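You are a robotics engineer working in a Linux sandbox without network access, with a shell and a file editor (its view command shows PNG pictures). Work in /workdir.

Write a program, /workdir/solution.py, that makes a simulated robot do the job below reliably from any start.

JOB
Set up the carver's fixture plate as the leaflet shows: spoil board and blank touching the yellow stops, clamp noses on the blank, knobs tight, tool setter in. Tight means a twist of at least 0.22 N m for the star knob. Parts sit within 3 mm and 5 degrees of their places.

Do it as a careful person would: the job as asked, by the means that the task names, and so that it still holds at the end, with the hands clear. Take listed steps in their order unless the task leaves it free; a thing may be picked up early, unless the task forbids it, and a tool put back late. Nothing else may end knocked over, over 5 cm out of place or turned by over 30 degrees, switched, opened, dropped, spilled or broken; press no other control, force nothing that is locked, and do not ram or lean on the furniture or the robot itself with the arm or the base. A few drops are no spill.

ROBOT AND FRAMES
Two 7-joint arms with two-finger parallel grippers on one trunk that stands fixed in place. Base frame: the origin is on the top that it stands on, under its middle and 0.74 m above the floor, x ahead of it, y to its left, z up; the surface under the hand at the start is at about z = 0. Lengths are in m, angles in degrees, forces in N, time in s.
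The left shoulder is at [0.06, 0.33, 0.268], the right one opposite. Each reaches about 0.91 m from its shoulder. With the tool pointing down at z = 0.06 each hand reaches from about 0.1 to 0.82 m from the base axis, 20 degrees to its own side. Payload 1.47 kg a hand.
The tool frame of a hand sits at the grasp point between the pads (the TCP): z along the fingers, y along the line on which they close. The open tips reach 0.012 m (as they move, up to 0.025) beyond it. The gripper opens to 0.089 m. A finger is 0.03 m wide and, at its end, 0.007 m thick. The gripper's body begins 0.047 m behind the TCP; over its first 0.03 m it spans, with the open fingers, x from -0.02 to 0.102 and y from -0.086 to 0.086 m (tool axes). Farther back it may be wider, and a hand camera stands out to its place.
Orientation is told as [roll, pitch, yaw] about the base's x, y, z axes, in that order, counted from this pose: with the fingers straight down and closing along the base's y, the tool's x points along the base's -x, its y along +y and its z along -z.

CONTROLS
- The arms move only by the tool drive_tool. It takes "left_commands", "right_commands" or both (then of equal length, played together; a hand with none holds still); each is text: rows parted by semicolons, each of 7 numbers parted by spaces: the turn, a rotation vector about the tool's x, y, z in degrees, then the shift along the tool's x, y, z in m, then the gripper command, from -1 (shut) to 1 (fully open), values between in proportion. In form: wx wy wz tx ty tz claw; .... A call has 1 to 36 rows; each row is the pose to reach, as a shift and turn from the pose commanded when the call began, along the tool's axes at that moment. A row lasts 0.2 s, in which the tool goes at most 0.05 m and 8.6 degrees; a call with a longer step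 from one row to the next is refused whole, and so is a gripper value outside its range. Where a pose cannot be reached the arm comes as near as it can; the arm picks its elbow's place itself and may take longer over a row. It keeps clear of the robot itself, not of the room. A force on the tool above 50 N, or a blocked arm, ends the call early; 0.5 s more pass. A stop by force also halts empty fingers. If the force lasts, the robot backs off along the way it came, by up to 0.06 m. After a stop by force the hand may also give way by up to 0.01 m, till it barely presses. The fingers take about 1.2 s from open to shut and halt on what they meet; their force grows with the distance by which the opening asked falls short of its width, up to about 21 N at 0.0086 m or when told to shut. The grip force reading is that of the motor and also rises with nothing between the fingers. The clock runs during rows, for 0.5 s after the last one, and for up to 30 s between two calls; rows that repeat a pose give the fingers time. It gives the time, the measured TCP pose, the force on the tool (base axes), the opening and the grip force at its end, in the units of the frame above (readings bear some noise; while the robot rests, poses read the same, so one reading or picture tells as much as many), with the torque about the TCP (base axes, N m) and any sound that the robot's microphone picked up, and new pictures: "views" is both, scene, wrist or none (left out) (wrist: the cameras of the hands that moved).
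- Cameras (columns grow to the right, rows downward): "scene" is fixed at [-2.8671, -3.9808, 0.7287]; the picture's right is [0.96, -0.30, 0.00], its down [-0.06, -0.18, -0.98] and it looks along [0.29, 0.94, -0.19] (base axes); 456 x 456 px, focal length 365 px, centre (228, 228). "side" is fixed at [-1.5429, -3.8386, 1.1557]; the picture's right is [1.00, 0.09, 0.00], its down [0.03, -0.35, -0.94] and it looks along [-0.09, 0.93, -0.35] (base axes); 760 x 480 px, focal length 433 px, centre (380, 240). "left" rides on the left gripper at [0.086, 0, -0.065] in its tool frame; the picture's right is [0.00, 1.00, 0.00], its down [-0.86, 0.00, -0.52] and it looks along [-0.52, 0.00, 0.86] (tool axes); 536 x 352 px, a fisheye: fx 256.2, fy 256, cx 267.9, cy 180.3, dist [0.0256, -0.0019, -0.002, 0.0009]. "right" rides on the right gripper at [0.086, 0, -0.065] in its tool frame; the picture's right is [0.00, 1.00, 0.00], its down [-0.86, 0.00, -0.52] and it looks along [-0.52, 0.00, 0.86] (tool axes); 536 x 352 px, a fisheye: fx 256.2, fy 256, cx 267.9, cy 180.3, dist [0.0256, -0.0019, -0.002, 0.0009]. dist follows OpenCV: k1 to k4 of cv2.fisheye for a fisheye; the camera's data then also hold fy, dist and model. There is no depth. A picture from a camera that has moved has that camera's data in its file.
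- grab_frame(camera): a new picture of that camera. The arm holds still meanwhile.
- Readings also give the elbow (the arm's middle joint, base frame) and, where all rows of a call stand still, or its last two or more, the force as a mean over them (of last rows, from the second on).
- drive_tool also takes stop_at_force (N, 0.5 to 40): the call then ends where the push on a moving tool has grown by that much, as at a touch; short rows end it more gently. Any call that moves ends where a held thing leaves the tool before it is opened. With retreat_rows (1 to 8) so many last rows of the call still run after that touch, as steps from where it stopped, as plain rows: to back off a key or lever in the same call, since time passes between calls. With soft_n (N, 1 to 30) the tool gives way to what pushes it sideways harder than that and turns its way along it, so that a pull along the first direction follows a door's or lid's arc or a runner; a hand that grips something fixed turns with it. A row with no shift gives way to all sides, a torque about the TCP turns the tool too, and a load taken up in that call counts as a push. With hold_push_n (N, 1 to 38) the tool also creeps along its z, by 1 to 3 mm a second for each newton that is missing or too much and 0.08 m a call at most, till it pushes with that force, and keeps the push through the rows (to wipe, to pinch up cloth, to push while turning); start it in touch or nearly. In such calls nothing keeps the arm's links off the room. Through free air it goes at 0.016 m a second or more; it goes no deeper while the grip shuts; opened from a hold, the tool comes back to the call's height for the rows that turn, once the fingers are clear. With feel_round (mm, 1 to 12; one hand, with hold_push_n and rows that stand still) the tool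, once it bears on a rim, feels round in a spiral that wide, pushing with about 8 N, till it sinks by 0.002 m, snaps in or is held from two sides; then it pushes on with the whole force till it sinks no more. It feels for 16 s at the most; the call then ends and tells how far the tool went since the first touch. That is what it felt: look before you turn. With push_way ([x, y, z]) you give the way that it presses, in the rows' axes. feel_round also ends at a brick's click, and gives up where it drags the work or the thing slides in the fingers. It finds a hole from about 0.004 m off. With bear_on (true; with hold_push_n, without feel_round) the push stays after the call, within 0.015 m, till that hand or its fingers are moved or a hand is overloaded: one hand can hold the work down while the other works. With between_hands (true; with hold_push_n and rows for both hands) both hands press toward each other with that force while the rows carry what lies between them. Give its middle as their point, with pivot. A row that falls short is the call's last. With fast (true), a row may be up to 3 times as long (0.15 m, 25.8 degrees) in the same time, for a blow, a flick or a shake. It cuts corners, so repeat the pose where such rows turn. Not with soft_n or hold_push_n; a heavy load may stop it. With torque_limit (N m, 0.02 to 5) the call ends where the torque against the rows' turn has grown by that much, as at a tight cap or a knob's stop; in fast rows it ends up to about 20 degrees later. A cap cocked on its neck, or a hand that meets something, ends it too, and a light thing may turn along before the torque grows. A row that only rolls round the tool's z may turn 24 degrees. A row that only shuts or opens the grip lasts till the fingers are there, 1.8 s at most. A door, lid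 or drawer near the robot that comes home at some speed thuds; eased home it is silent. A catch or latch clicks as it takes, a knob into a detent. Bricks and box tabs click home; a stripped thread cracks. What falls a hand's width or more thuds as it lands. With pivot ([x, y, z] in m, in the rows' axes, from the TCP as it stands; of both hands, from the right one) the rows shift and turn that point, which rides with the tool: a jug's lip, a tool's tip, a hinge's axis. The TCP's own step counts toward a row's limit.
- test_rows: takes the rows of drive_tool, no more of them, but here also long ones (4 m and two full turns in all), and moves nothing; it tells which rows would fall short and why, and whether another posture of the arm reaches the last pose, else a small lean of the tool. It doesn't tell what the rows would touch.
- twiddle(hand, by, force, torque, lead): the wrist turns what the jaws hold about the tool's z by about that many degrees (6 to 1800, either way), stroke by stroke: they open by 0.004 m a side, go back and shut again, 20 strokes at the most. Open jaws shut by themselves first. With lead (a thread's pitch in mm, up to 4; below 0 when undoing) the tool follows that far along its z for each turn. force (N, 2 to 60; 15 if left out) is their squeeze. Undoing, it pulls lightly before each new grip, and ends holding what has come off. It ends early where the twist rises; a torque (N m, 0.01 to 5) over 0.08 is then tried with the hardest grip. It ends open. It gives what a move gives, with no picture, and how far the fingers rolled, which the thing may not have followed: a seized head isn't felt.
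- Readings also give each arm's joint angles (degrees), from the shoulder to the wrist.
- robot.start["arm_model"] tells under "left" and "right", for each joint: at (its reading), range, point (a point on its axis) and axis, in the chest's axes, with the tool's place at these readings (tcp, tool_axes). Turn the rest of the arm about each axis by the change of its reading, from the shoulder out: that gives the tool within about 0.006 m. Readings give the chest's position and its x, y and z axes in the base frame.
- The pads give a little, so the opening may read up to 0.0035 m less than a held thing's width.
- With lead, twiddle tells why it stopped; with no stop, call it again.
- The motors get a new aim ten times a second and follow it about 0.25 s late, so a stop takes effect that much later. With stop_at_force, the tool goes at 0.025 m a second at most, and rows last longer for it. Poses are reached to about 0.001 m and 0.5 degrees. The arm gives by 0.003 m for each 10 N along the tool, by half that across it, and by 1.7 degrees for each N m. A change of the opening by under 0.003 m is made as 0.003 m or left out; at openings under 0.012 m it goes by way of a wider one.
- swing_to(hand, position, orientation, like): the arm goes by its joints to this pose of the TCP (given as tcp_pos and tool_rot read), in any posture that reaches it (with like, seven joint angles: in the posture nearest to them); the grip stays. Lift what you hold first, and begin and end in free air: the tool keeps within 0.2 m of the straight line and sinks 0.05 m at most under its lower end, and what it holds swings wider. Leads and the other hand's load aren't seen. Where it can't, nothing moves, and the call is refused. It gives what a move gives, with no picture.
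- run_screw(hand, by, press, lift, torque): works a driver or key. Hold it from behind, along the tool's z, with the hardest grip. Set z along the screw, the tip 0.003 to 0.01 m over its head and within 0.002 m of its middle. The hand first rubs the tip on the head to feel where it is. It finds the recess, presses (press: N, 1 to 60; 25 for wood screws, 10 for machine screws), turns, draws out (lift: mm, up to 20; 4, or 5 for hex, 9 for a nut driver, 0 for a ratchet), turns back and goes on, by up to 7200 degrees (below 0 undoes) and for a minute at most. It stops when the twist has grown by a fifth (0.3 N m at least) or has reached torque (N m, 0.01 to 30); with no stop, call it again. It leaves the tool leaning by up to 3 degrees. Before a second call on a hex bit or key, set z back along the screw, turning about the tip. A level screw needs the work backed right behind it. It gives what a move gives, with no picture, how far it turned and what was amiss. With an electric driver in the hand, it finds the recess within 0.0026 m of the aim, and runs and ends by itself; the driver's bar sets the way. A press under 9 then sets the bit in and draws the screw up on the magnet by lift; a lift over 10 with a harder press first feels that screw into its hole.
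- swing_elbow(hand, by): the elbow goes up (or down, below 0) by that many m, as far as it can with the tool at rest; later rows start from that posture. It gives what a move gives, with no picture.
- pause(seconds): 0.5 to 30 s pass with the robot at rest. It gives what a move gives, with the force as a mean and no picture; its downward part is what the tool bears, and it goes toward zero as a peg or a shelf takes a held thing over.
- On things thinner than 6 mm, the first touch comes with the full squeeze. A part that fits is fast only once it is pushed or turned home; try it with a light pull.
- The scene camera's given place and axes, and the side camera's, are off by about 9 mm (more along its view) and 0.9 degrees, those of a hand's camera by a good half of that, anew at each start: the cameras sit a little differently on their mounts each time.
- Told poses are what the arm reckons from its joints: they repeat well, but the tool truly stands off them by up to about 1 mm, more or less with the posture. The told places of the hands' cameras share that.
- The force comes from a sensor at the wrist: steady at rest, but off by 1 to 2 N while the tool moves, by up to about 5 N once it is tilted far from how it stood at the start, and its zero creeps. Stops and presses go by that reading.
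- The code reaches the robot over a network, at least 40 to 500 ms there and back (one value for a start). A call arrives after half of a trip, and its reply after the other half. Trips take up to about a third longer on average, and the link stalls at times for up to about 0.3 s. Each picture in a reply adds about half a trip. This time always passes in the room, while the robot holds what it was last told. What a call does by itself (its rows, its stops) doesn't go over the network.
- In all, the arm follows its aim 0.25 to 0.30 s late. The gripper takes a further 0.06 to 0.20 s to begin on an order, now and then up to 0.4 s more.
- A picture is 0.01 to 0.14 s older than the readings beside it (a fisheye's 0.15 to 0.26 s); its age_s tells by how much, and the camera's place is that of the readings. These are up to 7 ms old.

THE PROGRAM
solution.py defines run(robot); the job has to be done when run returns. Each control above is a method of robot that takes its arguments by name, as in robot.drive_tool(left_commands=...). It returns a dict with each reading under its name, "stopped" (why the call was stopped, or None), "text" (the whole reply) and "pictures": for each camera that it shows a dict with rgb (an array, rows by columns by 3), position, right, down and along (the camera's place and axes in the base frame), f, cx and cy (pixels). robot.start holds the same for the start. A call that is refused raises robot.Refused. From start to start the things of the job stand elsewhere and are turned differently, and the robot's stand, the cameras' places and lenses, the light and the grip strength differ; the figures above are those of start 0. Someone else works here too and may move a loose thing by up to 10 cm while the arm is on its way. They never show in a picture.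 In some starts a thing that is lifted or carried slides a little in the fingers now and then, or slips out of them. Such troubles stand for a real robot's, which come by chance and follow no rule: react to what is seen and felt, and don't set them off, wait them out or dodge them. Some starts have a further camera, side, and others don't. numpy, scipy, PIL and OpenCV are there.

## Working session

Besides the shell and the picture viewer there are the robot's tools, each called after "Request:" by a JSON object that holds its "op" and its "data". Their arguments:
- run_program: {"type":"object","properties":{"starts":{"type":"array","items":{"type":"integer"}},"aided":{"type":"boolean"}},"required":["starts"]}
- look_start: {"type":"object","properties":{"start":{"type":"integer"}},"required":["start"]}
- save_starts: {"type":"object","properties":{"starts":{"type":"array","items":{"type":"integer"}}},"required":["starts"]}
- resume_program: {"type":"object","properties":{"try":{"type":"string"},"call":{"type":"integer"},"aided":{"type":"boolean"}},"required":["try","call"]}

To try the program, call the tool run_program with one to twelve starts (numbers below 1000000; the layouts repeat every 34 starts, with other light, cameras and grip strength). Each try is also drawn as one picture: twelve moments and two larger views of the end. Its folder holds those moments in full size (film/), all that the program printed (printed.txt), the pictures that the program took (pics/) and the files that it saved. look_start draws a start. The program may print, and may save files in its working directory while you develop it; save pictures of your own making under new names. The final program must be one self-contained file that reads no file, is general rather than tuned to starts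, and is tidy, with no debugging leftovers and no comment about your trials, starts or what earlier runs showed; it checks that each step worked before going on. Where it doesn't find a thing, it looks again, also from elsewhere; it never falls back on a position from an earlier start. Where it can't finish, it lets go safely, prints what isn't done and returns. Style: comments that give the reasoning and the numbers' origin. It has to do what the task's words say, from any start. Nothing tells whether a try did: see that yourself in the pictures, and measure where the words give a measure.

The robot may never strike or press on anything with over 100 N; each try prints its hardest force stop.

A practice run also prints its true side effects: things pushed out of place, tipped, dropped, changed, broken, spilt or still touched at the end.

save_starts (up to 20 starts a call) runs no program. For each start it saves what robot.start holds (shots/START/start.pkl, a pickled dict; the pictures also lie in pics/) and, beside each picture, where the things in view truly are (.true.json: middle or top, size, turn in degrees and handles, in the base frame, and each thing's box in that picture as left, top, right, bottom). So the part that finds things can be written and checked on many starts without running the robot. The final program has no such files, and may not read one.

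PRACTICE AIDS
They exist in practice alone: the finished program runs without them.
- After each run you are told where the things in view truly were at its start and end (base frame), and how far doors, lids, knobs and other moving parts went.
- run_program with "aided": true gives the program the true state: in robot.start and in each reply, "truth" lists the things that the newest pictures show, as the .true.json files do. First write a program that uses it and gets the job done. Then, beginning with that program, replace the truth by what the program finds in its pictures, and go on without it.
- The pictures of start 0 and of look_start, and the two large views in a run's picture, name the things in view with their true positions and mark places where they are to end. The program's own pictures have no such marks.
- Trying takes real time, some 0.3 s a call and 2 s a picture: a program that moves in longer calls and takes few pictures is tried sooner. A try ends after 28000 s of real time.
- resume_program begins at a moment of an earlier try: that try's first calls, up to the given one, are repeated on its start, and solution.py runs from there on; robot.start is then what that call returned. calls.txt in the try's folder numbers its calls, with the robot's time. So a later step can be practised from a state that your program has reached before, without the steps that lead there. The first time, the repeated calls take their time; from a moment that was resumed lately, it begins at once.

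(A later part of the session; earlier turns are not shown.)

Request:
{"op": "run_program", "data": {"starts": [28,29,30,31,32,33,24,0], "aided": true}}

```text
start 28: the program ran to its end; ended at 1423 s after 449 calls; force stops 0; side effects: none; picture: runs/024_start28/film.png
truly, at the start (base frame, m): yellow stop middle [0.115, -0.03, 0.018], turned 137.0 degrees; red heel post middle [0.098, 0.042, 0.021], turned 162.0 degrees; blue strap clamp middle [0.149, -0.23, 0.005], turned 44.0 degrees; yellow stop middle [0.139, 0.049, 0.018], turned -135.0 degrees; red heel post middle [0.239, 0.11, 0.021], turned 150.0 degrees; blue strap clamp middle [0.194, -0.546, 0.005], turned -1.0 degrees; yellow stop middle [0.566, 0.069, 0.018], turned -165.0 degrees; red heel post middle [0.34, 0.32, 0.021], turned 145.0 degrees; blue strap clamp middle [0.447, -0.406, 0.005], turned -26.0 degrees; spoil board middle [0.254, 0.204, 0.005], turned -91.0 degrees; thick carving blank middle [0.344, 0.188, 0.009], turned -99.0 degrees; star knob middle [0.377, -0.29, 0.012], turned 3.0 degrees; star knob middle [0.343, -0.372, 0.012], turned -40.0 degrees; star knob middle [0.427, -0.508, 0.012], turned 116.0 degrees; leaflet middle [0.61, -0.195, 0.133], turned -94.0 degrees; drilled post block middle [0.453, 0.173, 0.01], turned -90.0 degrees
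truly, at the end (base frame, m): yellow stop middle [0.37, -0.052, 0.023], turned -146.0 degrees; red heel post middle [0.245, -0.15, 0.026], turned 132.0 degrees; blue strap clamp middle [0.392, -0.101, 0.051], turned 90.0 degrees; yellow stop middle [0.333, -0.003, 0.023], turned -146.0 degrees; red heel post middle [0.245, -0.053, 0.026], turned -119.0 degrees; blue strap clamp middle [0.273, -0.15, 0.051], turned -90.0 degrees; yellow stop middle [0.37, -0.152, 0.023], turned 147.0 degrees; blue strap clamp middle [0.274, -0.054, 0.051], turned -91.0 degrees; spoil board middle [0.334, -0.101, 0.023], turned -90.0 degrees; thick carving blank middle [0.334, -0.102, 0.037], turned -90.0 degrees; green tool setter middle [0.403, -0.21, 0.026], turned -163.0 degrees; star knob middle [0.383, -0.102, 0.067], turned 124.0 degrees; star knob middle [0.283, -0.054, 0.067], turned 179.0 degrees; star knob middle [0.283, -0.15, 0.067], turned -78.0 degrees
The fixture is set up.
calls 450 cpu 36

start 29: the program ran to its end; ended at 1302 s after 457 calls; force stops 0; side effects: none; picture: runs/024_start29/film.png
truly, at the start (base frame, m): yellow stop middle [0.559, 0.237, 0.018], turned -150.0 degrees; red heel post middle [0.442, 0.331, 0.021], turned 4.0 degrees; blue strap clamp middle [0.24, -0.579, 0.005], turned 127.0 degrees; yellow stop middle [0.451, -0.017, 0.018], turned 37.0 degrees; red heel post middle [0.514, 0.335, 0.021], turned 173.0 degrees; blue strap clamp middle [0.465, -0.389, 0.005], turned -158.0 degrees; yellow stop middle [0.473, 0.294, 0.018], turned -4.0 degrees; red heel post middle [0.475, 0.032, 0.021], turned -171.0 degrees; blue strap clamp middle [0.273, -0.399, 0.005], turned 164.0 degrees; spoil board middle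 [0.151, 0.177, 0.005], turned 100.0 degrees; thick carving blank middle [0.338, 0.201, 0.009], turned -87.0 degrees; green tool setter middle [0.198, -0.311, 0.016], turned 173.0 degrees; star knob middle [0.148, -0.201, 0.012], turned -122.0 degrees; star knob middle [0.386, -0.341, 0.012], turned 17.0 degrees; star knob middle [0.257, -0.293, 0.012], turned 134.0 degrees; drilled post block middle [0.453, 0.173, 0.01], turned -90.0 degrees
truly, at the end (base frame, m): red heel post middle [0.245, -0.054, 0.026], turned -45.0 degrees; blue strap clamp middle [0.274, -0.15, 0.051], turned -90.0 degrees; yellow stop middle [0.37, -0.152, 0.023], turned 9.0 degrees; red heel post middle [0.421, -0.102, 0.026], turned 68.0 degrees; blue strap clamp middle [0.273, -0.053, 0.051], turned -90.0 degrees; yellow stop middle [0.37, -0.052, 0.023], turned -79.0 degrees; red heel post middle [0.245, -0.15, 0.026], turned 161.0 degrees; blue strap clamp middle [0.392, -0.103, 0.051], turned 90.0 degrees; spoil board middle [0.334, -0.101, 0.023], turned -90.0 degrees; thick carving blank middle [0.334, -0.102, 0.037], turned -90.0 degrees; green tool setter middle [0.403, -0.209, 0.026], turned 160.0 degrees; star knob middle [0.283, -0.15, 0.067], turned -121.0 degrees; star knob middle [0.283, -0.054, 0.067], turned -162.0 degrees; star knob middle [0.383, -0.102, 0.067], turned 3.0 degrees
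star knob: the fingers did not close on it.
The fixture is set up.
calls 458 cpu 34

start 30: the program ran to its end; ended at 1374 s after 484 calls; force stops 0; side effects: none; picture: runs/024_start30/film.png
truly, at the start (base frame, m): yellow stop middle [0.572, 0.292, 0.018], turned -116.0 degrees; red heel post middle [0.253, 0.332, 0.021], turned -126.0 degrees; blue strap clamp middle [0.479, -0.393, 0.005], turned -51.0 degrees; yellow stop middle [0.289, 0.159, 0.018], turned -55.0 degrees; red heel post middle [0.46, -0.067, 0.021], turned -29.0 degrees; blue strap clamp middle [0.345, -0.218, 0.005], turned 78.0 degrees; yellow stop middle [0.457, 0.01, 0.018], turned 126.0 degrees; red heel post middle [0.538, 0.28, 0.011], turned 92.0 degrees; blue strap clamp middle [0.494, -0.142, 0.005], turned 179.0 degrees; spoil board middle [0.178, 0.187, 0.005], turned -96.0 degrees; thick carving blank middle [0.346, 0.273, 0.009], turned -91.0 degrees; green tool setter middle [0.161, 0.01, 0.016], turned -59.0 degrees; star knob middle [0.497, -0.306, 0.012], turned -25.0 degrees; star knob middle [0.337, -0.31, 0.012], turned -59.0 degrees; star knob middle [0.357, -0.377, 0.012], turned 111.0 degrees; drilled post block middle [0.448, 0.28, 0.01], turned -88.0 degrees
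truly, at the end (base frame, m): yellow stop middle [0.333, 0.097, 0.023], turned -63.0 degrees; red heel post middle [0.421, -0.001, 0.026], turned -179.0 degrees; blue strap clamp middle [0.274, 0.046, 0.051], turned -90.0 degrees; yellow stop middle [0.37, 0.048, 0.023], turned -129.0 degrees; red heel post middle [0.245, 0.046, 0.026], turned -16.0 degrees; blue strap clamp middle [0.393, -0.003, 0.051], turned 89.0 degrees; yellow stop middle [0.37, -0.051, 0.023], turned 101.0 degrees; red heel post middle [0.245, -0.05, 0.026], turned 63.0 degrees; blue strap clamp middle [0.274, -0.05, 0.051], turned -90.0 degrees; spoil board middle [0.334, -0.001, 0.023], turned 90.0 degrees; thick carving blank middle [0.334, -0.001, 0.037], turned -90.0 degrees; green tool setter middle [0.404, -0.111, 0.026], turned -85.0 degrees; star knob middle [0.383, -0.002, 0.067], turned 127.0 degrees; star knob middle [0.283, 0.046, 0.067], turned 62.0 degrees; star knob middle [0.283, -0.05, 0.067], turned -60.0 degrees
strap clamp: it had to be dragged into the open.
strap clamp: it had to be dragged into the open.
The fixture is set up.
calls 485 cpu 42

start 31: the program ran to its end; ended at 1394 s after 512 calls; force stops 0; side effects: none; picture: runs/024_start31/film.png
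truly, at the start (base frame, m): yellow stop middle [0.619, 0.386, 0.018], turned -58.0 degrees; red heel post middle [0.441, 0.355, 0.021], turned 79.0 degrees; blue strap clamp middle [0.155, 0.237, 0.005], turned -180.0 degrees; yellow stop middle [0.62, 0.476, 0.018], turned -62.0 degrees; red heel post middle [0.546, 0.442, 0.011], turned -86.0 degrees; blue strap clamp middle [0.103, -0.003, 0.005], turned 75.0 degrees; yellow stop middle [0.612, 0.521, 0.018], turned 117.0 degrees; red heel post middle [0.377, 0.355, 0.021], turned -14.0 degrees; blue strap clamp middle [0.428, -0.183, 0.005], turned 134.0 degrees; spoil board middle [0.154, 0.464, 0.005], turned -102.0 degrees; thick carving blank middle [0.315, 0.491, 0.009], turned -70.0 degrees; green tool setter middle [0.315, -0.028, 0.016], turned 66.0 degrees; star knob middle [0.141, -0.098, 0.012], turned 133.0 degrees; star knob middle [0.404, -0.004, 0.012], turned -114.0 degrees; star knob middle [0.196, -0.016, 0.012], turned 49.0 degrees; leaflet middle [0.602, 0.141, 0.133], turned -93.0 degrees
truly, at the end (base frame, m): yellow stop middle [0.37, 0.148, 0.023], turned -164.0 degrees; red heel post middle [0.245, 0.246, 0.026], turned 122.0 degrees; blue strap clamp middle [0.393, 0.197, 0.051], turned 91.0 degrees; yellow stop middle [0.37, 0.248, 0.023], turned -136.0 degrees; red heel post middle [0.245, 0.15, 0.026], turned -97.0 degrees; blue strap clamp middle [0.275, 0.15, 0.051], turned -90.0 degrees; red heel post middle [0.421, 0.198, 0.026], turned -134.0 degrees; blue strap clamp middle [0.274, 0.246, 0.051], turned -90.0 degrees; spoil board middle [0.334, 0.199, 0.023], turned -90.0 degrees; thick carving blank middle [0.334, 0.199, 0.037], turned 90.0 degrees; green tool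 setter middle [0.404, 0.09, 0.026], turned 132.0 degrees; star knob middle [0.283, 0.246, 0.067], turned -89.0 degrees; star knob middle [0.283, 0.15, 0.067], turned 15.0 degrees; star knob middle [0.383, 0.198, 0.067], turned -146.0 degrees
The fixture is set up.
calls 513 cpu 42

start 32: the program ran to its end; ended at 1560 s after 497 calls; force stops 0; side effects: none; picture: runs/024_start32/film.png
truly, at the start (base frame, m): yellow stop middle [0.229, 0.551, 0.018], turned 10.0 degrees; red heel post middle [0.532, 0.613, 0.021], turned 158.0 degrees; blue strap clamp middle [0.224, -0.289, 0.005], turned -13.0 degrees; yellow stop middle [0.178, 0.544, 0.018], turned 7.0 degrees; red heel post middle [0.48, 0.365, 0.011], turned -2.0 degrees; blue strap clamp middle [0.099, -0.102, 0.005], turned -61.0 degrees; yellow stop middle [0.569, 0.538, 0.018], turned -57.0 degrees; red heel post middle [0.177, 0.329, 0.011], turned -100.0 degrees; blue strap clamp middle [0.412, -0.023, 0.005], turned 9.0 degrees; spoil board middle [0.184, 0.464, 0.005], turned -179.0 degrees; thick carving blank middle [0.333, 0.463, 0.009], turned -95.0 degrees; green tool setter middle [0.252, -0.092, 0.016], turned -50.0 degrees; star knob middle [0.097, 0.191, 0.012], turned 43.0 degrees; star knob middle [0.179, 0.092, 0.012], turned 74.0 degrees; star knob middle [0.317, -0.115, 0.012], turned 75.0 degrees; leaflet middle [0.622, 0.168, 0.133], turned -90.0 degrees
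truly, at the end (base frame, m): yellow stop middle [0.37, 0.248, 0.023], turned -136.0 degrees; red heel post middle [0.421, 0.198, 0.026], turned 38.0 degrees; blue strap clamp middle [0.273, 0.15, 0.051], turned -90.0 degrees; yellow stop middle [0.37, 0.148, 0.023], turned -56.0 degrees; red heel post middle [0.244, 0.247, 0.026], turned 147.0 degrees; blue strap clamp middle [0.391, 0.198, 0.051], turned 89.0 degrees; blue strap clamp middle [0.274, 0.247, 0.051], turned -90.0 degrees; spoil board middle [0.334, 0.199, 0.023], turned -90.0 degrees; thick carving blank middle [0.334, 0.199, 0.037], turned 90.0 degrees; green tool setter middle [0.403, 0.09, 0.026], turned -19.0 degrees; star knob middle [0.283, 0.15, 0.067], turned -169.0 degrees; star knob middle [0.383, 0.198, 0.067], turned -115.0 degrees; star knob middle [0.283, 0.246, 0.067], turned -133.0 degrees
[226] REFUSED swing_to it found no way there; nothing moved
The fixture is set up.
calls 498 cpu 42

start 33: the program ran to its end; ended at 1649 s after 559 calls; force stops 0; side effects: none; picture: runs/024_start33/film.png
truly, at the start (base frame, m): yellow stop middle [0.563, 0.42, 0.018], turned 31.0 degrees; red heel post middle [0.321, 0.536, 0.021], turned 82.0 degrees; blue strap clamp middle [0.201, -0.126, 0.005], turned -1.0 degrees; yellow stop middle [0.536, 0.365, 0.008], turned -94.0 degrees; red heel post middle [0.365, 0.517, 0.021], turned -172.0 degrees; blue strap clamp middle [0.17, -0.02, 0.005], turned 127.0 degrees; yellow stop middle [0.498, 0.247, 0.018], turned -126.0 degrees; red heel post middle [0.259, 0.306, 0.021], turned -90.0 degrees; blue strap clamp middle [0.161, 0.158, 0.005], turned 164.0 degrees; spoil board middle [0.206, 0.403, 0.005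], turned 170.0 degrees; thick carving blank middle [0.349, 0.398, 0.009], turned -92.0 degrees; green tool setter middle [0.356, -0.135, 0.016], turned -84.0 degrees; star knob middle [0.2, -0.269, 0.012], turned 4.0 degrees; star knob middle [0.486, 0.165, 0.012], turned 73.0 degrees; star knob middle [0.282, -0.103, 0.012], turned -34.0 degrees; leaflet middle [0.627, 0.068, 0.133], turned -90.0 degrees
truly, at the end (base frame, m): yellow stop middle [0.371, 0.148, 0.024], turned -10.0 degrees; red heel post middle [0.245, 0.146, 0.026], turned -64.0 degrees; blue strap clamp middle [0.274, 0.146, 0.051], turned -91.0 degrees; yellow stop middle [0.374, 0.048, 0.029], turned 124.0 degrees; red heel post middle [0.421, 0.098, 0.026], turned -157.0 degrees; blue strap clamp middle [0.273, 0.05, 0.049], turned 89.0 degrees; red heel post middle [0.245, 0.05, 0.026], turned -87.0 degrees; blue strap clamp middle [0.393, 0.099, 0.051], turned 89.0 degrees; spoil board middle [0.335, 0.099, 0.023], turned -89.0 degrees; thick carving blank middle [0.337, 0.098, 0.037], turned 91.0 degrees; green tool setter middle [0.356, -0.135, 0.016], turned -84.0 degrees; star knob middle [0.283, 0.05, 0.066], turned 12.0 degrees; star knob middle [0.383, 0.098, 0.067], turned 171.0 degrees; star knob middle [0.283, 0.146, 0.067], turned 138.0 degrees
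strap clamp: it did not come up with the hand.
The blank is not in its place.
blank: there is no room to push it up to the stops.
blank: no hand can get at it.
blank: there is no room to push it up to the stops.
blank: there is no room to push it up to the stops.
blank: no hand can get at it.
blank: there is no room to push it up to the stops.
blank: there is no room to push it up to the stops.
blank: no hand can get at it.
blank: there is no room to push it up to the stops.
blank: there is no room to push it up to the stops.
blank: no hand can get at it.
blank: there is no room to push it up to the stops.
blank: there is no room to push it up to the stops.
Giving up: the blank could not be put in its place.
Not done: blank, tool setter.
calls 560 cpu 50

start 24: the program ran to its end; ended at 1572 s after 542 calls; force stops 0; side effects: none; picture: runs/024_start24/film.png
truly, at the start (base frame, m): yellow stop middle [0.551, 0.327, 0.018], turned 32.0 degrees; red heel post middle [0.369, 0.277, 0.021], turned 113.0 degrees; blue strap clamp middle [0.296, -0.172, 0.005], turned 177.0 degrees; yellow stop middle [0.48, 0.157, 0.018], turned 17.0 degrees; red heel post middle [0.445, 0.529, 0.021], turned 87.0 degrees; blue strap clamp middle [0.479, -0.043, 0.005], turned 154.0 degrees; yellow stop middle [0.261, 0.334, 0.018], turned 91.0 degrees; red heel post middle [0.479, 0.22, 0.011], turned 88.0 degrees; blue strap clamp middle [0.321, -0.376, 0.005], turned 115.0 degrees; spoil board middle [0.176, 0.35, 0.005], turned -83.0 degrees; thick carving blank middle [0.338, 0.4, 0.009], turned -99.0 degrees; green tool setter middle [0.343, -0.254, 0.016], turned 19.0 degrees; star knob middle [0.458, -0.166, 0.012], turned -88.0 degrees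; star knob middle [0.561, -0.208, 0.012], turned -145.0 degrees; star knob middle [0.283, -0.288, 0.012], turned -153.0 degrees; leaflet middle [0.622, 0.068, 0.133], turned -90.0 degrees
truly, at the end (base frame, m): yellow stop middle [0.333, 0.197, 0.023], turned 13.0 degrees; red heel post middle [0.421, 0.098, 0.026], turned 84.0 degrees; blue strap clamp middle [0.392, 0.098, 0.051], turned 90.0 degrees; yellow stop middle [0.37, 0.048, 0.023], turned 57.0 degrees; red heel post middle [0.245, 0.146, 0.026], turned -23.0 degrees; blue strap clamp middle [0.273, 0.146, 0.051], turned -90.0 degrees; yellow stop middle [0.37, 0.149, 0.023], turned 98.0 degrees; red heel post middle [0.245, 0.05, 0.026], turned -78.0 degrees; blue strap clamp middle [0.273, 0.05, 0.051], turned -90.0 degrees; spoil board middle [0.334, 0.099, 0.023], turned -90.0 degrees; thick carving blank middle [0.334, 0.099, 0.037], turned 90.0 degrees; green tool setter middle [0.404, -0.01, 0.026], turned 17.0 degrees; star knob middle [0.283, 0.146, 0.067], turned 87.0 degrees; star knob middle [0.383, 0.098, 0.067], turned -56.0 degrees; star knob middle [0.283, 0.05, 0.067], turned -45.0 degrees
spoil board: there is no room to set it down as it is held.
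red heel post: the fingers did not close on it.
red heel post: there is no room to set it down as it is held.
The fixture is set up.
calls 543 cpu 46

start 0: the program ran to its end; ended at 1547 s after 542 calls; force stops 0; side effects: none; picture: runs/024_start0/film.png
truly, at the start (base frame, m): yellow stop middle [0.533, 0.228, 0.008], turned -79.0 degrees; red heel post middle [0.614, 0.264, 0.021], turned 148.0 degrees; blue strap clamp middle [0.474, -0.451, 0.005], turned -41.0 degrees; yellow stop middle [0.325, 0.307, 0.018], turned 171.0 degrees; red heel post middle [0.186, -0.003, 0.011], turned 91.0 degrees; blue strap clamp middle [0.34, -0.363, 0.005], turned 128.0 degrees; yellow stop middle [0.629, 0.112, 0.018], turned 94.0 degrees; red heel post middle [0.445, 0.329, 0.021], turned 36.0 degrees; blue strap clamp middle [0.16, -0.243, 0.005], turned 8.0 degrees; spoil board middle [0.095, 0.149, 0.005], turned 168.0 degrees; thick carving blank middle [0.346, 0.154, 0.009], turned -84.0 degrees; green tool setter middle [0.168, -0.48, 0.016], turned 41.0 degrees; star knob middle [0.363, -0.462, 0.012], turned 110.0 degrees; star knob middle [0.417, -0.549, 0.012], turned 112.0 degrees; star knob middle [0.175, -0.375, 0.012], turned -22.0 degrees; leaflet middle [0.581, -0.148, 0.133], turned -91.0 degrees
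truly, at the end (base frame, m): blue strap clamp middle [0.273, -0.15, 0.051], turned -90.0 degrees; red heel post middle [0.245, -0.15, 0.026], turned 58.0 degrees; blue strap clamp middle [0.273, -0.054, 0.051], turned -90.0 degrees; yellow stop middle [0.37, -0.051, 0.023], turned -34.0 degrees; red heel post middle [0.245, -0.054, 0.026], turned -79.0 degrees; blue strap clamp middle [0.392, -0.101, 0.051], turned 90.0 degrees; spoil board middle [0.334, -0.102, 0.023], turned -90.0 degrees; thick carving blank middle [0.334, -0.102, 0.037], turned -90.0 degrees; green tool setter middle [0.403, -0.21, 0.026], turned 161.0 degrees; star knob middle [0.283, -0.054, 0.067], turned -30.0 degrees; star knob middle [0.383, -0.102, 0.067], turned -53.0 degrees; star knob middle [0.283, -0.15, 0.067], turned 103.0 degrees
yellow stop: the left arm finds no free way.
yellow stop: the left arm finds no free way.
yellow stop: the left arm finds no free way.
yellow stop: the left arm finds no free way.
yellow stop: the left arm finds no free way.
yellow stop: the left arm finds no free way.
The fixture is set up.
calls 543 cpu 52
```

```bash
cd /workdir; grep -n "clamp" runs/024_start33/dev.txt | head -80; cat cl.py; cat pv.py
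```

```text
58:[287] grip strap clamp right tilt 0 open 0.0239 at [0.161 0.158 0.005] fit [-1.19  0.53  0.19] 0.0816 0.93753904 0.9677112 q [77, 21, 2, 127, -1, 32, 6]
66:[304]    check strap clamp seen 0.88 col 0.93 misfit 0.06 gain 0.03 off 1.0 turned 0.6 
67:[312] grip strap clamp right tilt 0 open 0.0239 at [ 0.168 -0.021  0.005] fit [ 1.15  0.3  -0.01] 0.1167 0.89528245 0.93336135 q [59, 1, 10, 157, 0, 22, 34]
68:strap clamp: it did not come up with the hand.
69:[324] grip strap clamp right tilt 0 open 0.0239 at [ 0.201 -0.125  0.005] fit [-0.055  0.455  0.035] 0.0439 0.9189442 0.9494386 q [54, -16, 0, 175, 1, 22, -35]
75:[335]    check strap clamp seen 0.89 col 0.91 misfit 0.14 gain 0.05 off 2.1 turned 0.6 
76:[343] grip strap clamp right tilt 0 open 0.0239 at [ 0.17  -0.024  0.005] fit [-1.24  0.56  0.01] 0.2353 0.9375904 0.9954379 q [71, -3, 2, 161, 0, 22, 48]
82:[356]    check strap clamp seen 0.86 col 0.90 misfit 0.05 gain 0.01 off 0.4 turned 0.5 
83:[356]    check strap clamp seen 0.88 col 0.97 misfit 0.14 gain 0.01 off 0.3 turned 0.3 
92:[378]    check strap clamp seen 0.65 col 0.88 misfit 0.08 gain 0.10 off 1.5 turned 0.6 
93:[378]    check strap clamp seen 0.46 col 0.85 misfit 0.03 gain 0.07 off 1.1 turned 0.3 
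94:[378]    check strap clamp seen 0.77 col 0.82 misfit 0.21 gain 0.09 off 4.1 turned 0.3 
104:[400]    check strap clamp seen 0.69 col 0.85 misfit 0.14 gain 0.08 off 0.7 turned 0.6 
105:[400]    check strap clamp seen 0.66 col 0.87 misfit 0.09 gain 0.03 off 1.1 turned 0.3 
106:[400]    check strap clamp seen 0.65 col 0.86 misfit 0.05 gain 0.29 off 1.2 turned 3.3 
119:[428]    check strap clamp seen 0.57 col 0.94 misfit 0.05 gain 0.04 off 0.7 turned 0.6 
# compact call list: python3 cl.py run from to
import sys,glob,pickle,numpy as np
log=pickle.load(open(glob.glob(f'/workdir/runs/{sys.argv[1]}/log.pkl')[0],'rb'))
a,b=int(sys.argv[2]),int(sys.argv[3])
for i in range(a,min(b+1,len(log))):
    n,kw,r=log[i]
    if not isinstance(r,dict): print(i,n,'REFUSED',r[:150]);continue
    if n=='test_rows': print(i,n,r['text'][:200].replace('\n',' '));continue
    h=kw.get('hand') or kw.get('camera') or ('left' if 'left_commands' in kw else 'right')
    rows=kw.get(h+'_commands','').count(';')+1
    o={k:(np.round(v,2).tolist() if not isinstance(v,str) else v) for k,v in kw.items() if k not in('hand','left_commands','right_commands','position','orientation','like') and v!='none'}
    print(i,n[:5],h[0],rows,o or '',f"t{r['time_s']:.0f}",np.round(np.array(r[h+'_tcp_pos'])*1000,1).tolist(),r[h+'_tool_rot'],'F',r[h+'_force'],'o',round(r[h+'_opening']*1000,1),'g',r[h+'_gripper_force'],(r['stopped'] or '')[:90],r.get('sound',''), *([r[h+'_joint angles']] if len(sys.argv)>4 else []))
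# python3 pv.py run i j k ... -> v/p.png of wrist pictures at or before those calls (rotated 180)
from lib import *
log=load(sys.argv[1]);ims=[]
for i in map(int,sys.argv[2:]):
    while not (isinstance(log[i][2],dict) and log[i][2]['pictures']):i-=1
    p=next(iter(log[i][2]['pictures'].values()));im=np.ascontiguousarray(p['rgb'][::-1,::-1,::-1])
    cv2.putText(im,str(i),(4,16),0,.6,(0,255,255),2);ims.append(im)
sheet('v/p.png',ims,min(3,len(ims)) if len(ims)!=4 else 2)
```

View /workdir/runs/024_start33/film.png

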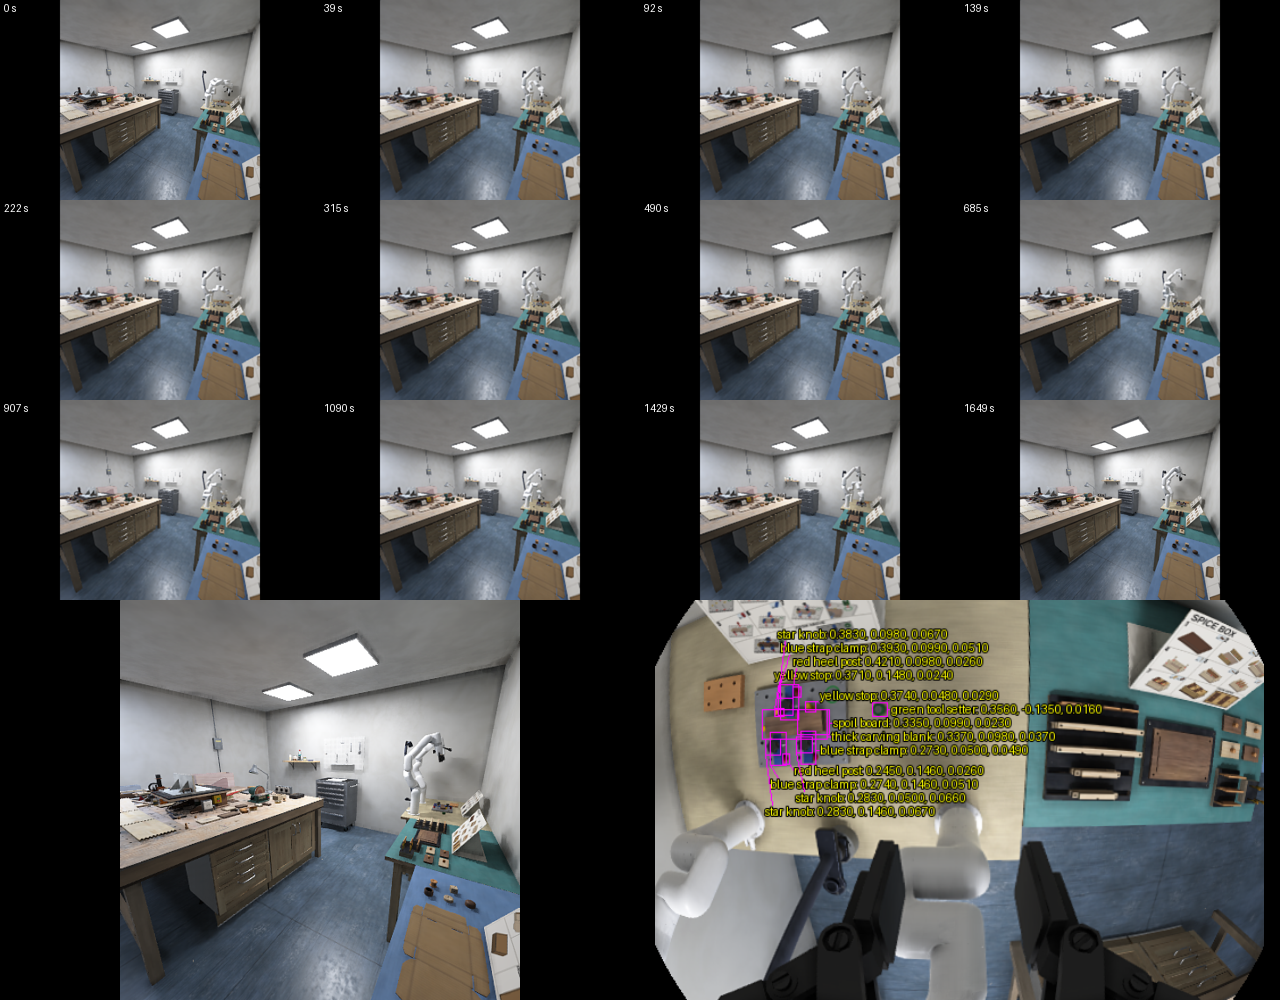

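```bash
cd /workdir && sed -n 64,135p runs/024_start33/dev.txt | cut -c1-200; python3 cl.py 024_start33 305 345; python3 pv.py 024_start33 307 312 316 338 343 356
```

```text
[300] insert [-0.6   1.04  0.  ] [-0.73  0.86  0.38] [-0.1 -0.7  1.3]
[304]    check blank seen 0.74 col 0.97 misfit 0.14 gain 0.08 off 1.3 turned 0.2 
[304]    check strap clamp seen 0.88 col 0.93 misfit 0.06 gain 0.03 off 1.0 turned 0.6 
[312] grip strap clamp right tilt 0 open 0.0239 at [ 0.168 -0.021  0.005] fit [ 1.15  0.3  -0.01] 0.1167 0.89528245 0.93336135 q [59, 1, 10, 157, 0, 22, 34]
strap clamp: it did not come up with the hand.
[324] grip strap clamp right tilt 0 open 0.0239 at [ 0.201 -0.125  0.005] fit [-0.055  0.455  0.035] 0.0439 0.9189442 0.9494386 q [54, -16, 0, 175, 1, 22, -35]
[328] in hand [-0.407  0.238  0.385] 0.2875 0.0255 0.0198 
[328] plate [-0.6  -0.78 -0.07]
[331] insert [0. 0. 0.] [-0.015 -0.252  0.233] [0.3 0.1 1.2]
[335]    check blank seen 0.92 col 0.96 misfit 0.17 gain 0.01 off 0.7 turned 0.1 
[335]    check red heel post seen 0.49 col 0.82 misfit 0.10 gain 0.01 off 0.5 turned 6.8 
[335]    check strap clamp seen 0.89 col 0.91 misfit 0.14 gain 0.05 off 2.1 turned 0.6 
[343] grip strap clamp right tilt 0 open 0.0239 at [ 0.17  -0.024  0.005] fit [-1.24  0.56  0.01] 0.2353 0.9375904 0.9954379 q [71, -3, 2, 161, 0, 22, 48]
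[347] in hand [1.89 0.23 2.4 ] 2.21 0.3245 0.1322 SLID
[349] in hand [ 0.039 -0.039  0.203] 0.3768 0.1178 0.1202 
[349] plate [ 0.451 -0.235  0.064]
[352] insert [0. 0. 0.] [ 0.43  0.46 -1.5 ] [1.2 0.3 2.7]
[356]    check blank seen 0.72 col 0.99 misfit 0.07 gain 0.03 off 1.1 turned 0.1 
[356]    check strap clamp seen 0.86 col 0.90 misfit 0.05 gain 0.01 off 0.4 turned 0.5 
[356]    check strap clamp seen 0.88 col 0.97 misfit 0.14 gain 0.01 off 0.3 turned 0.3 
[365] grip star knob right tilt 0 open 0.0319 at [0.486 0.166 0.012] fit [ 0.76  0.18 -0.03] 0.2135 0.87373006 0.9189643 q [50, 49, -1, 77, 1, 54, -85]
[369] in hand [-0.306  0.061  0.371] -1.02 0.1143 0.1011 
[369] plate [ 0.09  0.88 -0.08]
[372] knob on stud [-0.42  0.26  7.22] [-0.1  0.1  1.3]
[373] twiddle [ 0.68 -0.84  4.12] 900.0 None [71, 24, -19, 110, 9, 48, 108]
[374] twiddle [ 0.38 -0.14  0.82] 1800.0 None [72, 24, -21, 110, 11, 48, 107]
[375] twiddle [ 0.585 -0.536  0.625] 2003.0 the twist at the wrist rose to the torque asked for [66, 24, -15, 110, 8, 48, 117]
[378]    check blank seen 0.76 col 0.98 misfit 0.17 gain 0.08 off 1.3 turned 0.2 
[378]    check strap clamp seen 0.65 col 0.88 misfit 0.08 gain 0.10 off 1.5 turned 0.6 
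[378]    check strap clamp seen 0.46 col 0.85 misfit 0.03 gain 0.07 off 1.1 turned 0.3 
[378]    check strap clamp seen 0.77 col 0.82 misfit 0.21 gain 0.09 off 4.1 turned 0.3 
[378]    check star knob seen 0.83 col 0.84 misfit 0.18 gain 0.49 off 0.3 turned 9.1 
[387] grip star knob right tilt 0 open 0.0319 at [ 0.282 -0.103  0.012] fit [0.84 0.19 0.01] 0.2741 0.86650944 0.9320659 q [40, -4, 6, 160, 1, 24, -41]
[391] in hand [-0.221  0.212  0.492] -0.81 0.1673 0.1641 
[391] plate [-0.456 -0.128 -0.105]
[394] knob on stud [-0.28 -0.09  7.2 ] [0.  0.1 1.2]
[395] twiddle [-0.38 -0.19  4.3 ] 900.0 None [64, 20, 2, 114, -1, 46, 91]
[396] twiddle [-0.58  0.61  0.9 ] 1800.0 None [56, 22, 10, 113, -6, 47, 95]
[397] twiddle [-0.78  0.91 -0.1 ] 2052.0 the twist at the wrist rose to the torque asked for [40, 24, 27, 113, -16, 48, -2]
[400]    check blank seen 0.70 col 0.98 misfit 0.23 gain -0.01 off 0.4 turned 0.2 
[400]    check strap clamp seen 0.69 col 0.85 misfit 0.14 gain 0.08 off 0.7 turned 0.6 
[400]    check strap clamp seen 0.66 col 0.87 misfit 0.09 gain 0.03 off 1.1 turned 0.3 
[400]    check strap clamp seen 0.65 col 0.86 misfit 0.05 gain 0.29 off 1.2 turned 3.3 
[400]    check star knob seen 0.85 col 0.86 misfit 0.07 gain 0.43 off 1.8 turned 10.0 
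[400]    check star knob seen 0.84 col 0.80 misfit 0.12 gain 0.77 off 0.3 turned 18.0 
[413] grip star knob left tilt 0 open 0.0319 at [ 0.2   -0.268  0.012] fit [-0.261  0.127  0.046] 0.1385 0.8704534 0.7109161 q [68, 42, 12, 91, -10, 48, 86]
[417] in hand [-0.525  0.101  0.423] -1.58 0.1087 0.0959 
[417] plate [ 0.134 -0.096 -0.053]
[420] knob on stud [ 0.6  -0.31  7.06] [0.1 0.2 0.3]
[421] twiddle [-0.5   0.19  3.36] 900.0 None [43, -8, 9, 151, 1, 37, -159]
[422] twiddle [-0.2   0.29  1.46] 1800.0 None [43, -8, 9, 151, 3, 36, -161]
[423] twiddle [-0.4   0.59 -1.64] 2459.0 the twist at the wrist rose to the torque asked for [34, -8, 18, 152, 6, 35, -62]
[426]    check blank seen 0.71 col 0.99 misfit 0.27 gain 0.27 off 2.8 turned 1.3 ASTRAY
[428]    check blank seen 0.83 col 0.95 misfit 0.24 gain 0.33 off 3.3 turned 1.5 ASTRAY
The blank is not in its place.
[428]    check strap clamp seen 0.57 col 0.94 misfit 0.05 gain 0.04 off 0.7 turned 0.6 
[428]    check star knob seen 0.81 col 0.89 misfit 0.43 gain 0.34 off 0.4 turned 8.9 
[430]    check star knob seen 0.82 col 0.81 misfit 0.26 gain 0.38 off 1.2 turned 11.2 
[437] push [0. 1. 0.] 0.3337 6.75 True
blank: there is no room to push it up to the stops.
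blank: no hand can get at it.
[456] push [0. 1. 0.] 0.3339 6.75 False
blank: there is no room to push it up to the stops.
[466] push [0. 1. 0.] -0.0653 6.75 False
blank: there is no room to push it up to the stops.
blank: no hand can get at it.
[484] push [0. 1. 0.] 0.2337 6.75 False
blank: there is no room to push it up to the stops.
[494] push [0. 1. 0.] 0.1347 6.75 False
blank: there is no room to push it up to the stops.
blank: no hand can get at it.
[512] push [0. 1. 0.] 0.1339 6.75 False
305 swing r 1  t653 [160.1, -26.1, 129.0] [-0.1, 0.0, -143.0] F [-0.2, -0.2, 0.5] o 39.5 g 0.1  
306 drive r 2 {'views': 'wrist'} t654 [160.4, -25.6, 129.1] [-0.1, -0.2, -143.1] F [0.1, -0.2, 0.4] o 39.5 g 0.1  
307 swing r 1  t656 [174.9, -15.8, 128.9] [0.0, -0.2, -143.5] F [0.1, 0.3, 1.0] o 39.5 g 0.1  
308 test_rows every row is in reach
309 drive r 20 {'stop_at_force': 8} t662 [173.9, -16.0, 35.7] [0.0, 0.3, -143.5] F [0.2, -0.5, 0.7] o 39.5 g 0.1  
310 drive r 4 {'stop_at_force': 8} t664 [175.3, -16.0, 27.0] [0.0, 0.3, -143.6] F [-0.3, 0.0, 0.8] o 39.5 g 0.0  
311 drive r 2  t665 [175.2, -15.9, 27.1] [0.0, 0.1, -143.5] F [0.0, 0.0, 0.6] o 23.9 g 21.5  
312 drive r 2 {'views': 'wrist'} t666 [175.2, -15.9, 27.1] [0.0, 0.1, -143.5] F [-0.1, 0.0, 0.6] o 23.9 g 20.8  
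313 drive r 4  t668 [175.1, -16.3, 41.8] [0.0, 0.1, -143.5] F [0.0, -0.1, 0.4] o 23.9 g 20.7  
314 drive r 4  t670 [174.6, -16.6, 132.5] [-0.1, 0.1, -143.5] F [0.1, -0.2, 0.5] o 0.0 g 11.4 stopped in row 4 (right hand): the held thing left the tool; the commanded pose is now the 
315 drive r 2  t672 [174.7, -16.3, 132.3] [0.0, 0.1, -143.5] F [-0.2, -0.3, 0.5] o 40.1 g 0.0  
316 drive r 2 {'views': 'wrist'} t674 [174.7, -16.3, 132.3] [0.0, 0.1, -143.5] F [-0.2, -0.5, 0.6] o 40.1 g 0.0  
317 swing r 1  t676 [199.0, -134.5, 129.0] [-0.2, 0.1, -91.4] F [-0.2, 0.2, 1.0] o 40.1 g 0.2  
318 drive r 2 {'views': 'wrist'} t678 [199.0, -134.2, 129.1] [-0.2, 0.0, -91.5] F [-0.2, 0.1, 1.0] o 40.1 g 0.2  
319 swing r 1  t680 [200.8, -132.9, 129.2] [-0.2, 0.1, -91.5] F [-0.1, -0.1, 0.8] o 40.1 g 0.1  
320 test_rows every row is in reach
321 drive r 20 {'stop_at_force': 8} t685 [200.6, -133.5, 35.6] [0.2, -0.3, -92.0] F [-0.1, -0.3, 0.8] o 40.1 g 0.1  
322 drive r 4 {'stop_at_force': 8} t687 [200.8, -133.1, 27.0] [-0.1, 0.1, -91.6] F [0.2, 0.0, 1.0] o 40.1 g 0.1  
323 drive r 2  t689 [200.8, -133.2, 27.0] [-0.1, 0.1, -91.6] F [0.2, -0.1, 1.1] o 23.9 g 20.8  
324 drive r 2 {'views': 'wrist'} t690 [200.8, -133.2, 27.0] [-0.1, 0.1, -91.6] F [0.2, -0.1, 1.1] o 23.9 g 21.3  
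325 drive r 3  t692 [200.7, -133.5, 41.9] [-0.1, 0.1, -91.6] F [0.0, -0.2, 0.3] o 23.9 g 21.2  
326 drive r 4  t694 [200.6, -133.5, 132.2] [-0.2, 0.0, -91.6] F [-0.1, -0.3, 0.0] o 23.9 g 21.0  
327 swing r 1  t697 [265.9, 147.1, 131.8] [0.0, -0.2, 179.6] F [0.5, -0.7, 0.5] o 23.9 g 20.6  
328 drive r 2 {'views': 'wrist'} t698 [265.9, 146.9, 131.9] [0.0, -0.2, 179.6] F [0.1, -0.5, 0.3] o 23.9 g 20.4  
329 test_rows every row is in reach
330 drive r 9 {'stop_at_force': 8} t702 [266.3, 147.5, 93.8] [0.0, -0.2, 179.6] F [0.2, 0.0, 0.3] o 23.9 g 20.9  
331 drive r 23 {'stop_at_force': 4.5} t707 [265.5, 146.4, 73.1] [-0.1, 0.0, 179.6] F [0.3, 0.1, 1.2] o 23.9 g 20.9 stopped in row 23 (right hand): the force on the tool changed by as much as was asked; the 
332 drive r 2  t709 [265.5, 146.4, 73.0] [-0.1, 0.0, 179.6] F [0.1, -0.2, 0.9] o 32.5 g 0.0  
333 drive r 3  t710 [265.3, 146.1, 130.1] [-0.1, 0.0, 179.6] F [-0.1, -0.3, 0.6] o 32.5 g 0.0  
334 drive r 2  t712 [265.3, 146.1, 129.8] [-0.1, 0.0, 179.6] F [-0.4, -0.3, 0.6] o 39.5 g 0.0  
335 drive r 2 {'views': 'wrist'} t714 [265.3, 146.1, 129.8] [-0.1, 0.0, 179.6] F [-0.3, -0.3, 0.7] o 39.5 g 0.0  
336 swing r 1  t716 [150.1, -32.9, 129.1] [0.1, -0.2, -155.2] F [0.0, -0.4, 0.4] o 39.5 g 0.1  
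337 drive r 2 {'views': 'wrist'} t718 [150.3, -32.8, 129.0] [0.1, -0.3, -155.2] F [0.0, -0.3, 0.6] o 39.5 g 0.0  
338 swing r 1  t720 [150.3, -32.7, 129.0] [0.1, -0.2, -155.2] F [0.0, -0.2, 0.4] o 39.5 g 0.0  
339 test_rows every row is in reach
340 drive r 20 {'stop_at_force': 8} t725 [151.3, -31.7, 35.8] [0.1, 0.2, -155.7] F [0.3, 0.2, 1.1] o 39.5 g 0.1  
341 drive r 5 {'stop_at_force': 8} t727 [150.4, -32.2, 27.1] [0.2, -0.3, -155.7] F [0.2, 0.1, 0.7] o 39.5 g 0.0  
342 drive r 2  t729 [150.4, -32.3, 27.1] [0.2, -0.3, -155.7] F [0.4, -0.2, 1.1] o 23.9 g 20.3  
343 drive r 2 {'views': 'wrist'} t730 [150.4, -32.3, 27.1] [0.2, -0.3, -155.7] F [0.4, -0.1, 0.9] o 23.9 g 20.9  
344 drive r 4  t732 [150.3, -32.2, 42.7] [0.1, -0.3, -155.7] F [0.2, -0.1, -0.1] o 23.9 g 21.4  
345 drive r 4  t734 [149.9, -33.1, 131.4] [0.2, -0.3, -155.7] F [0.1, -0.4, 0.2] o 23.9 g 20.9  
```

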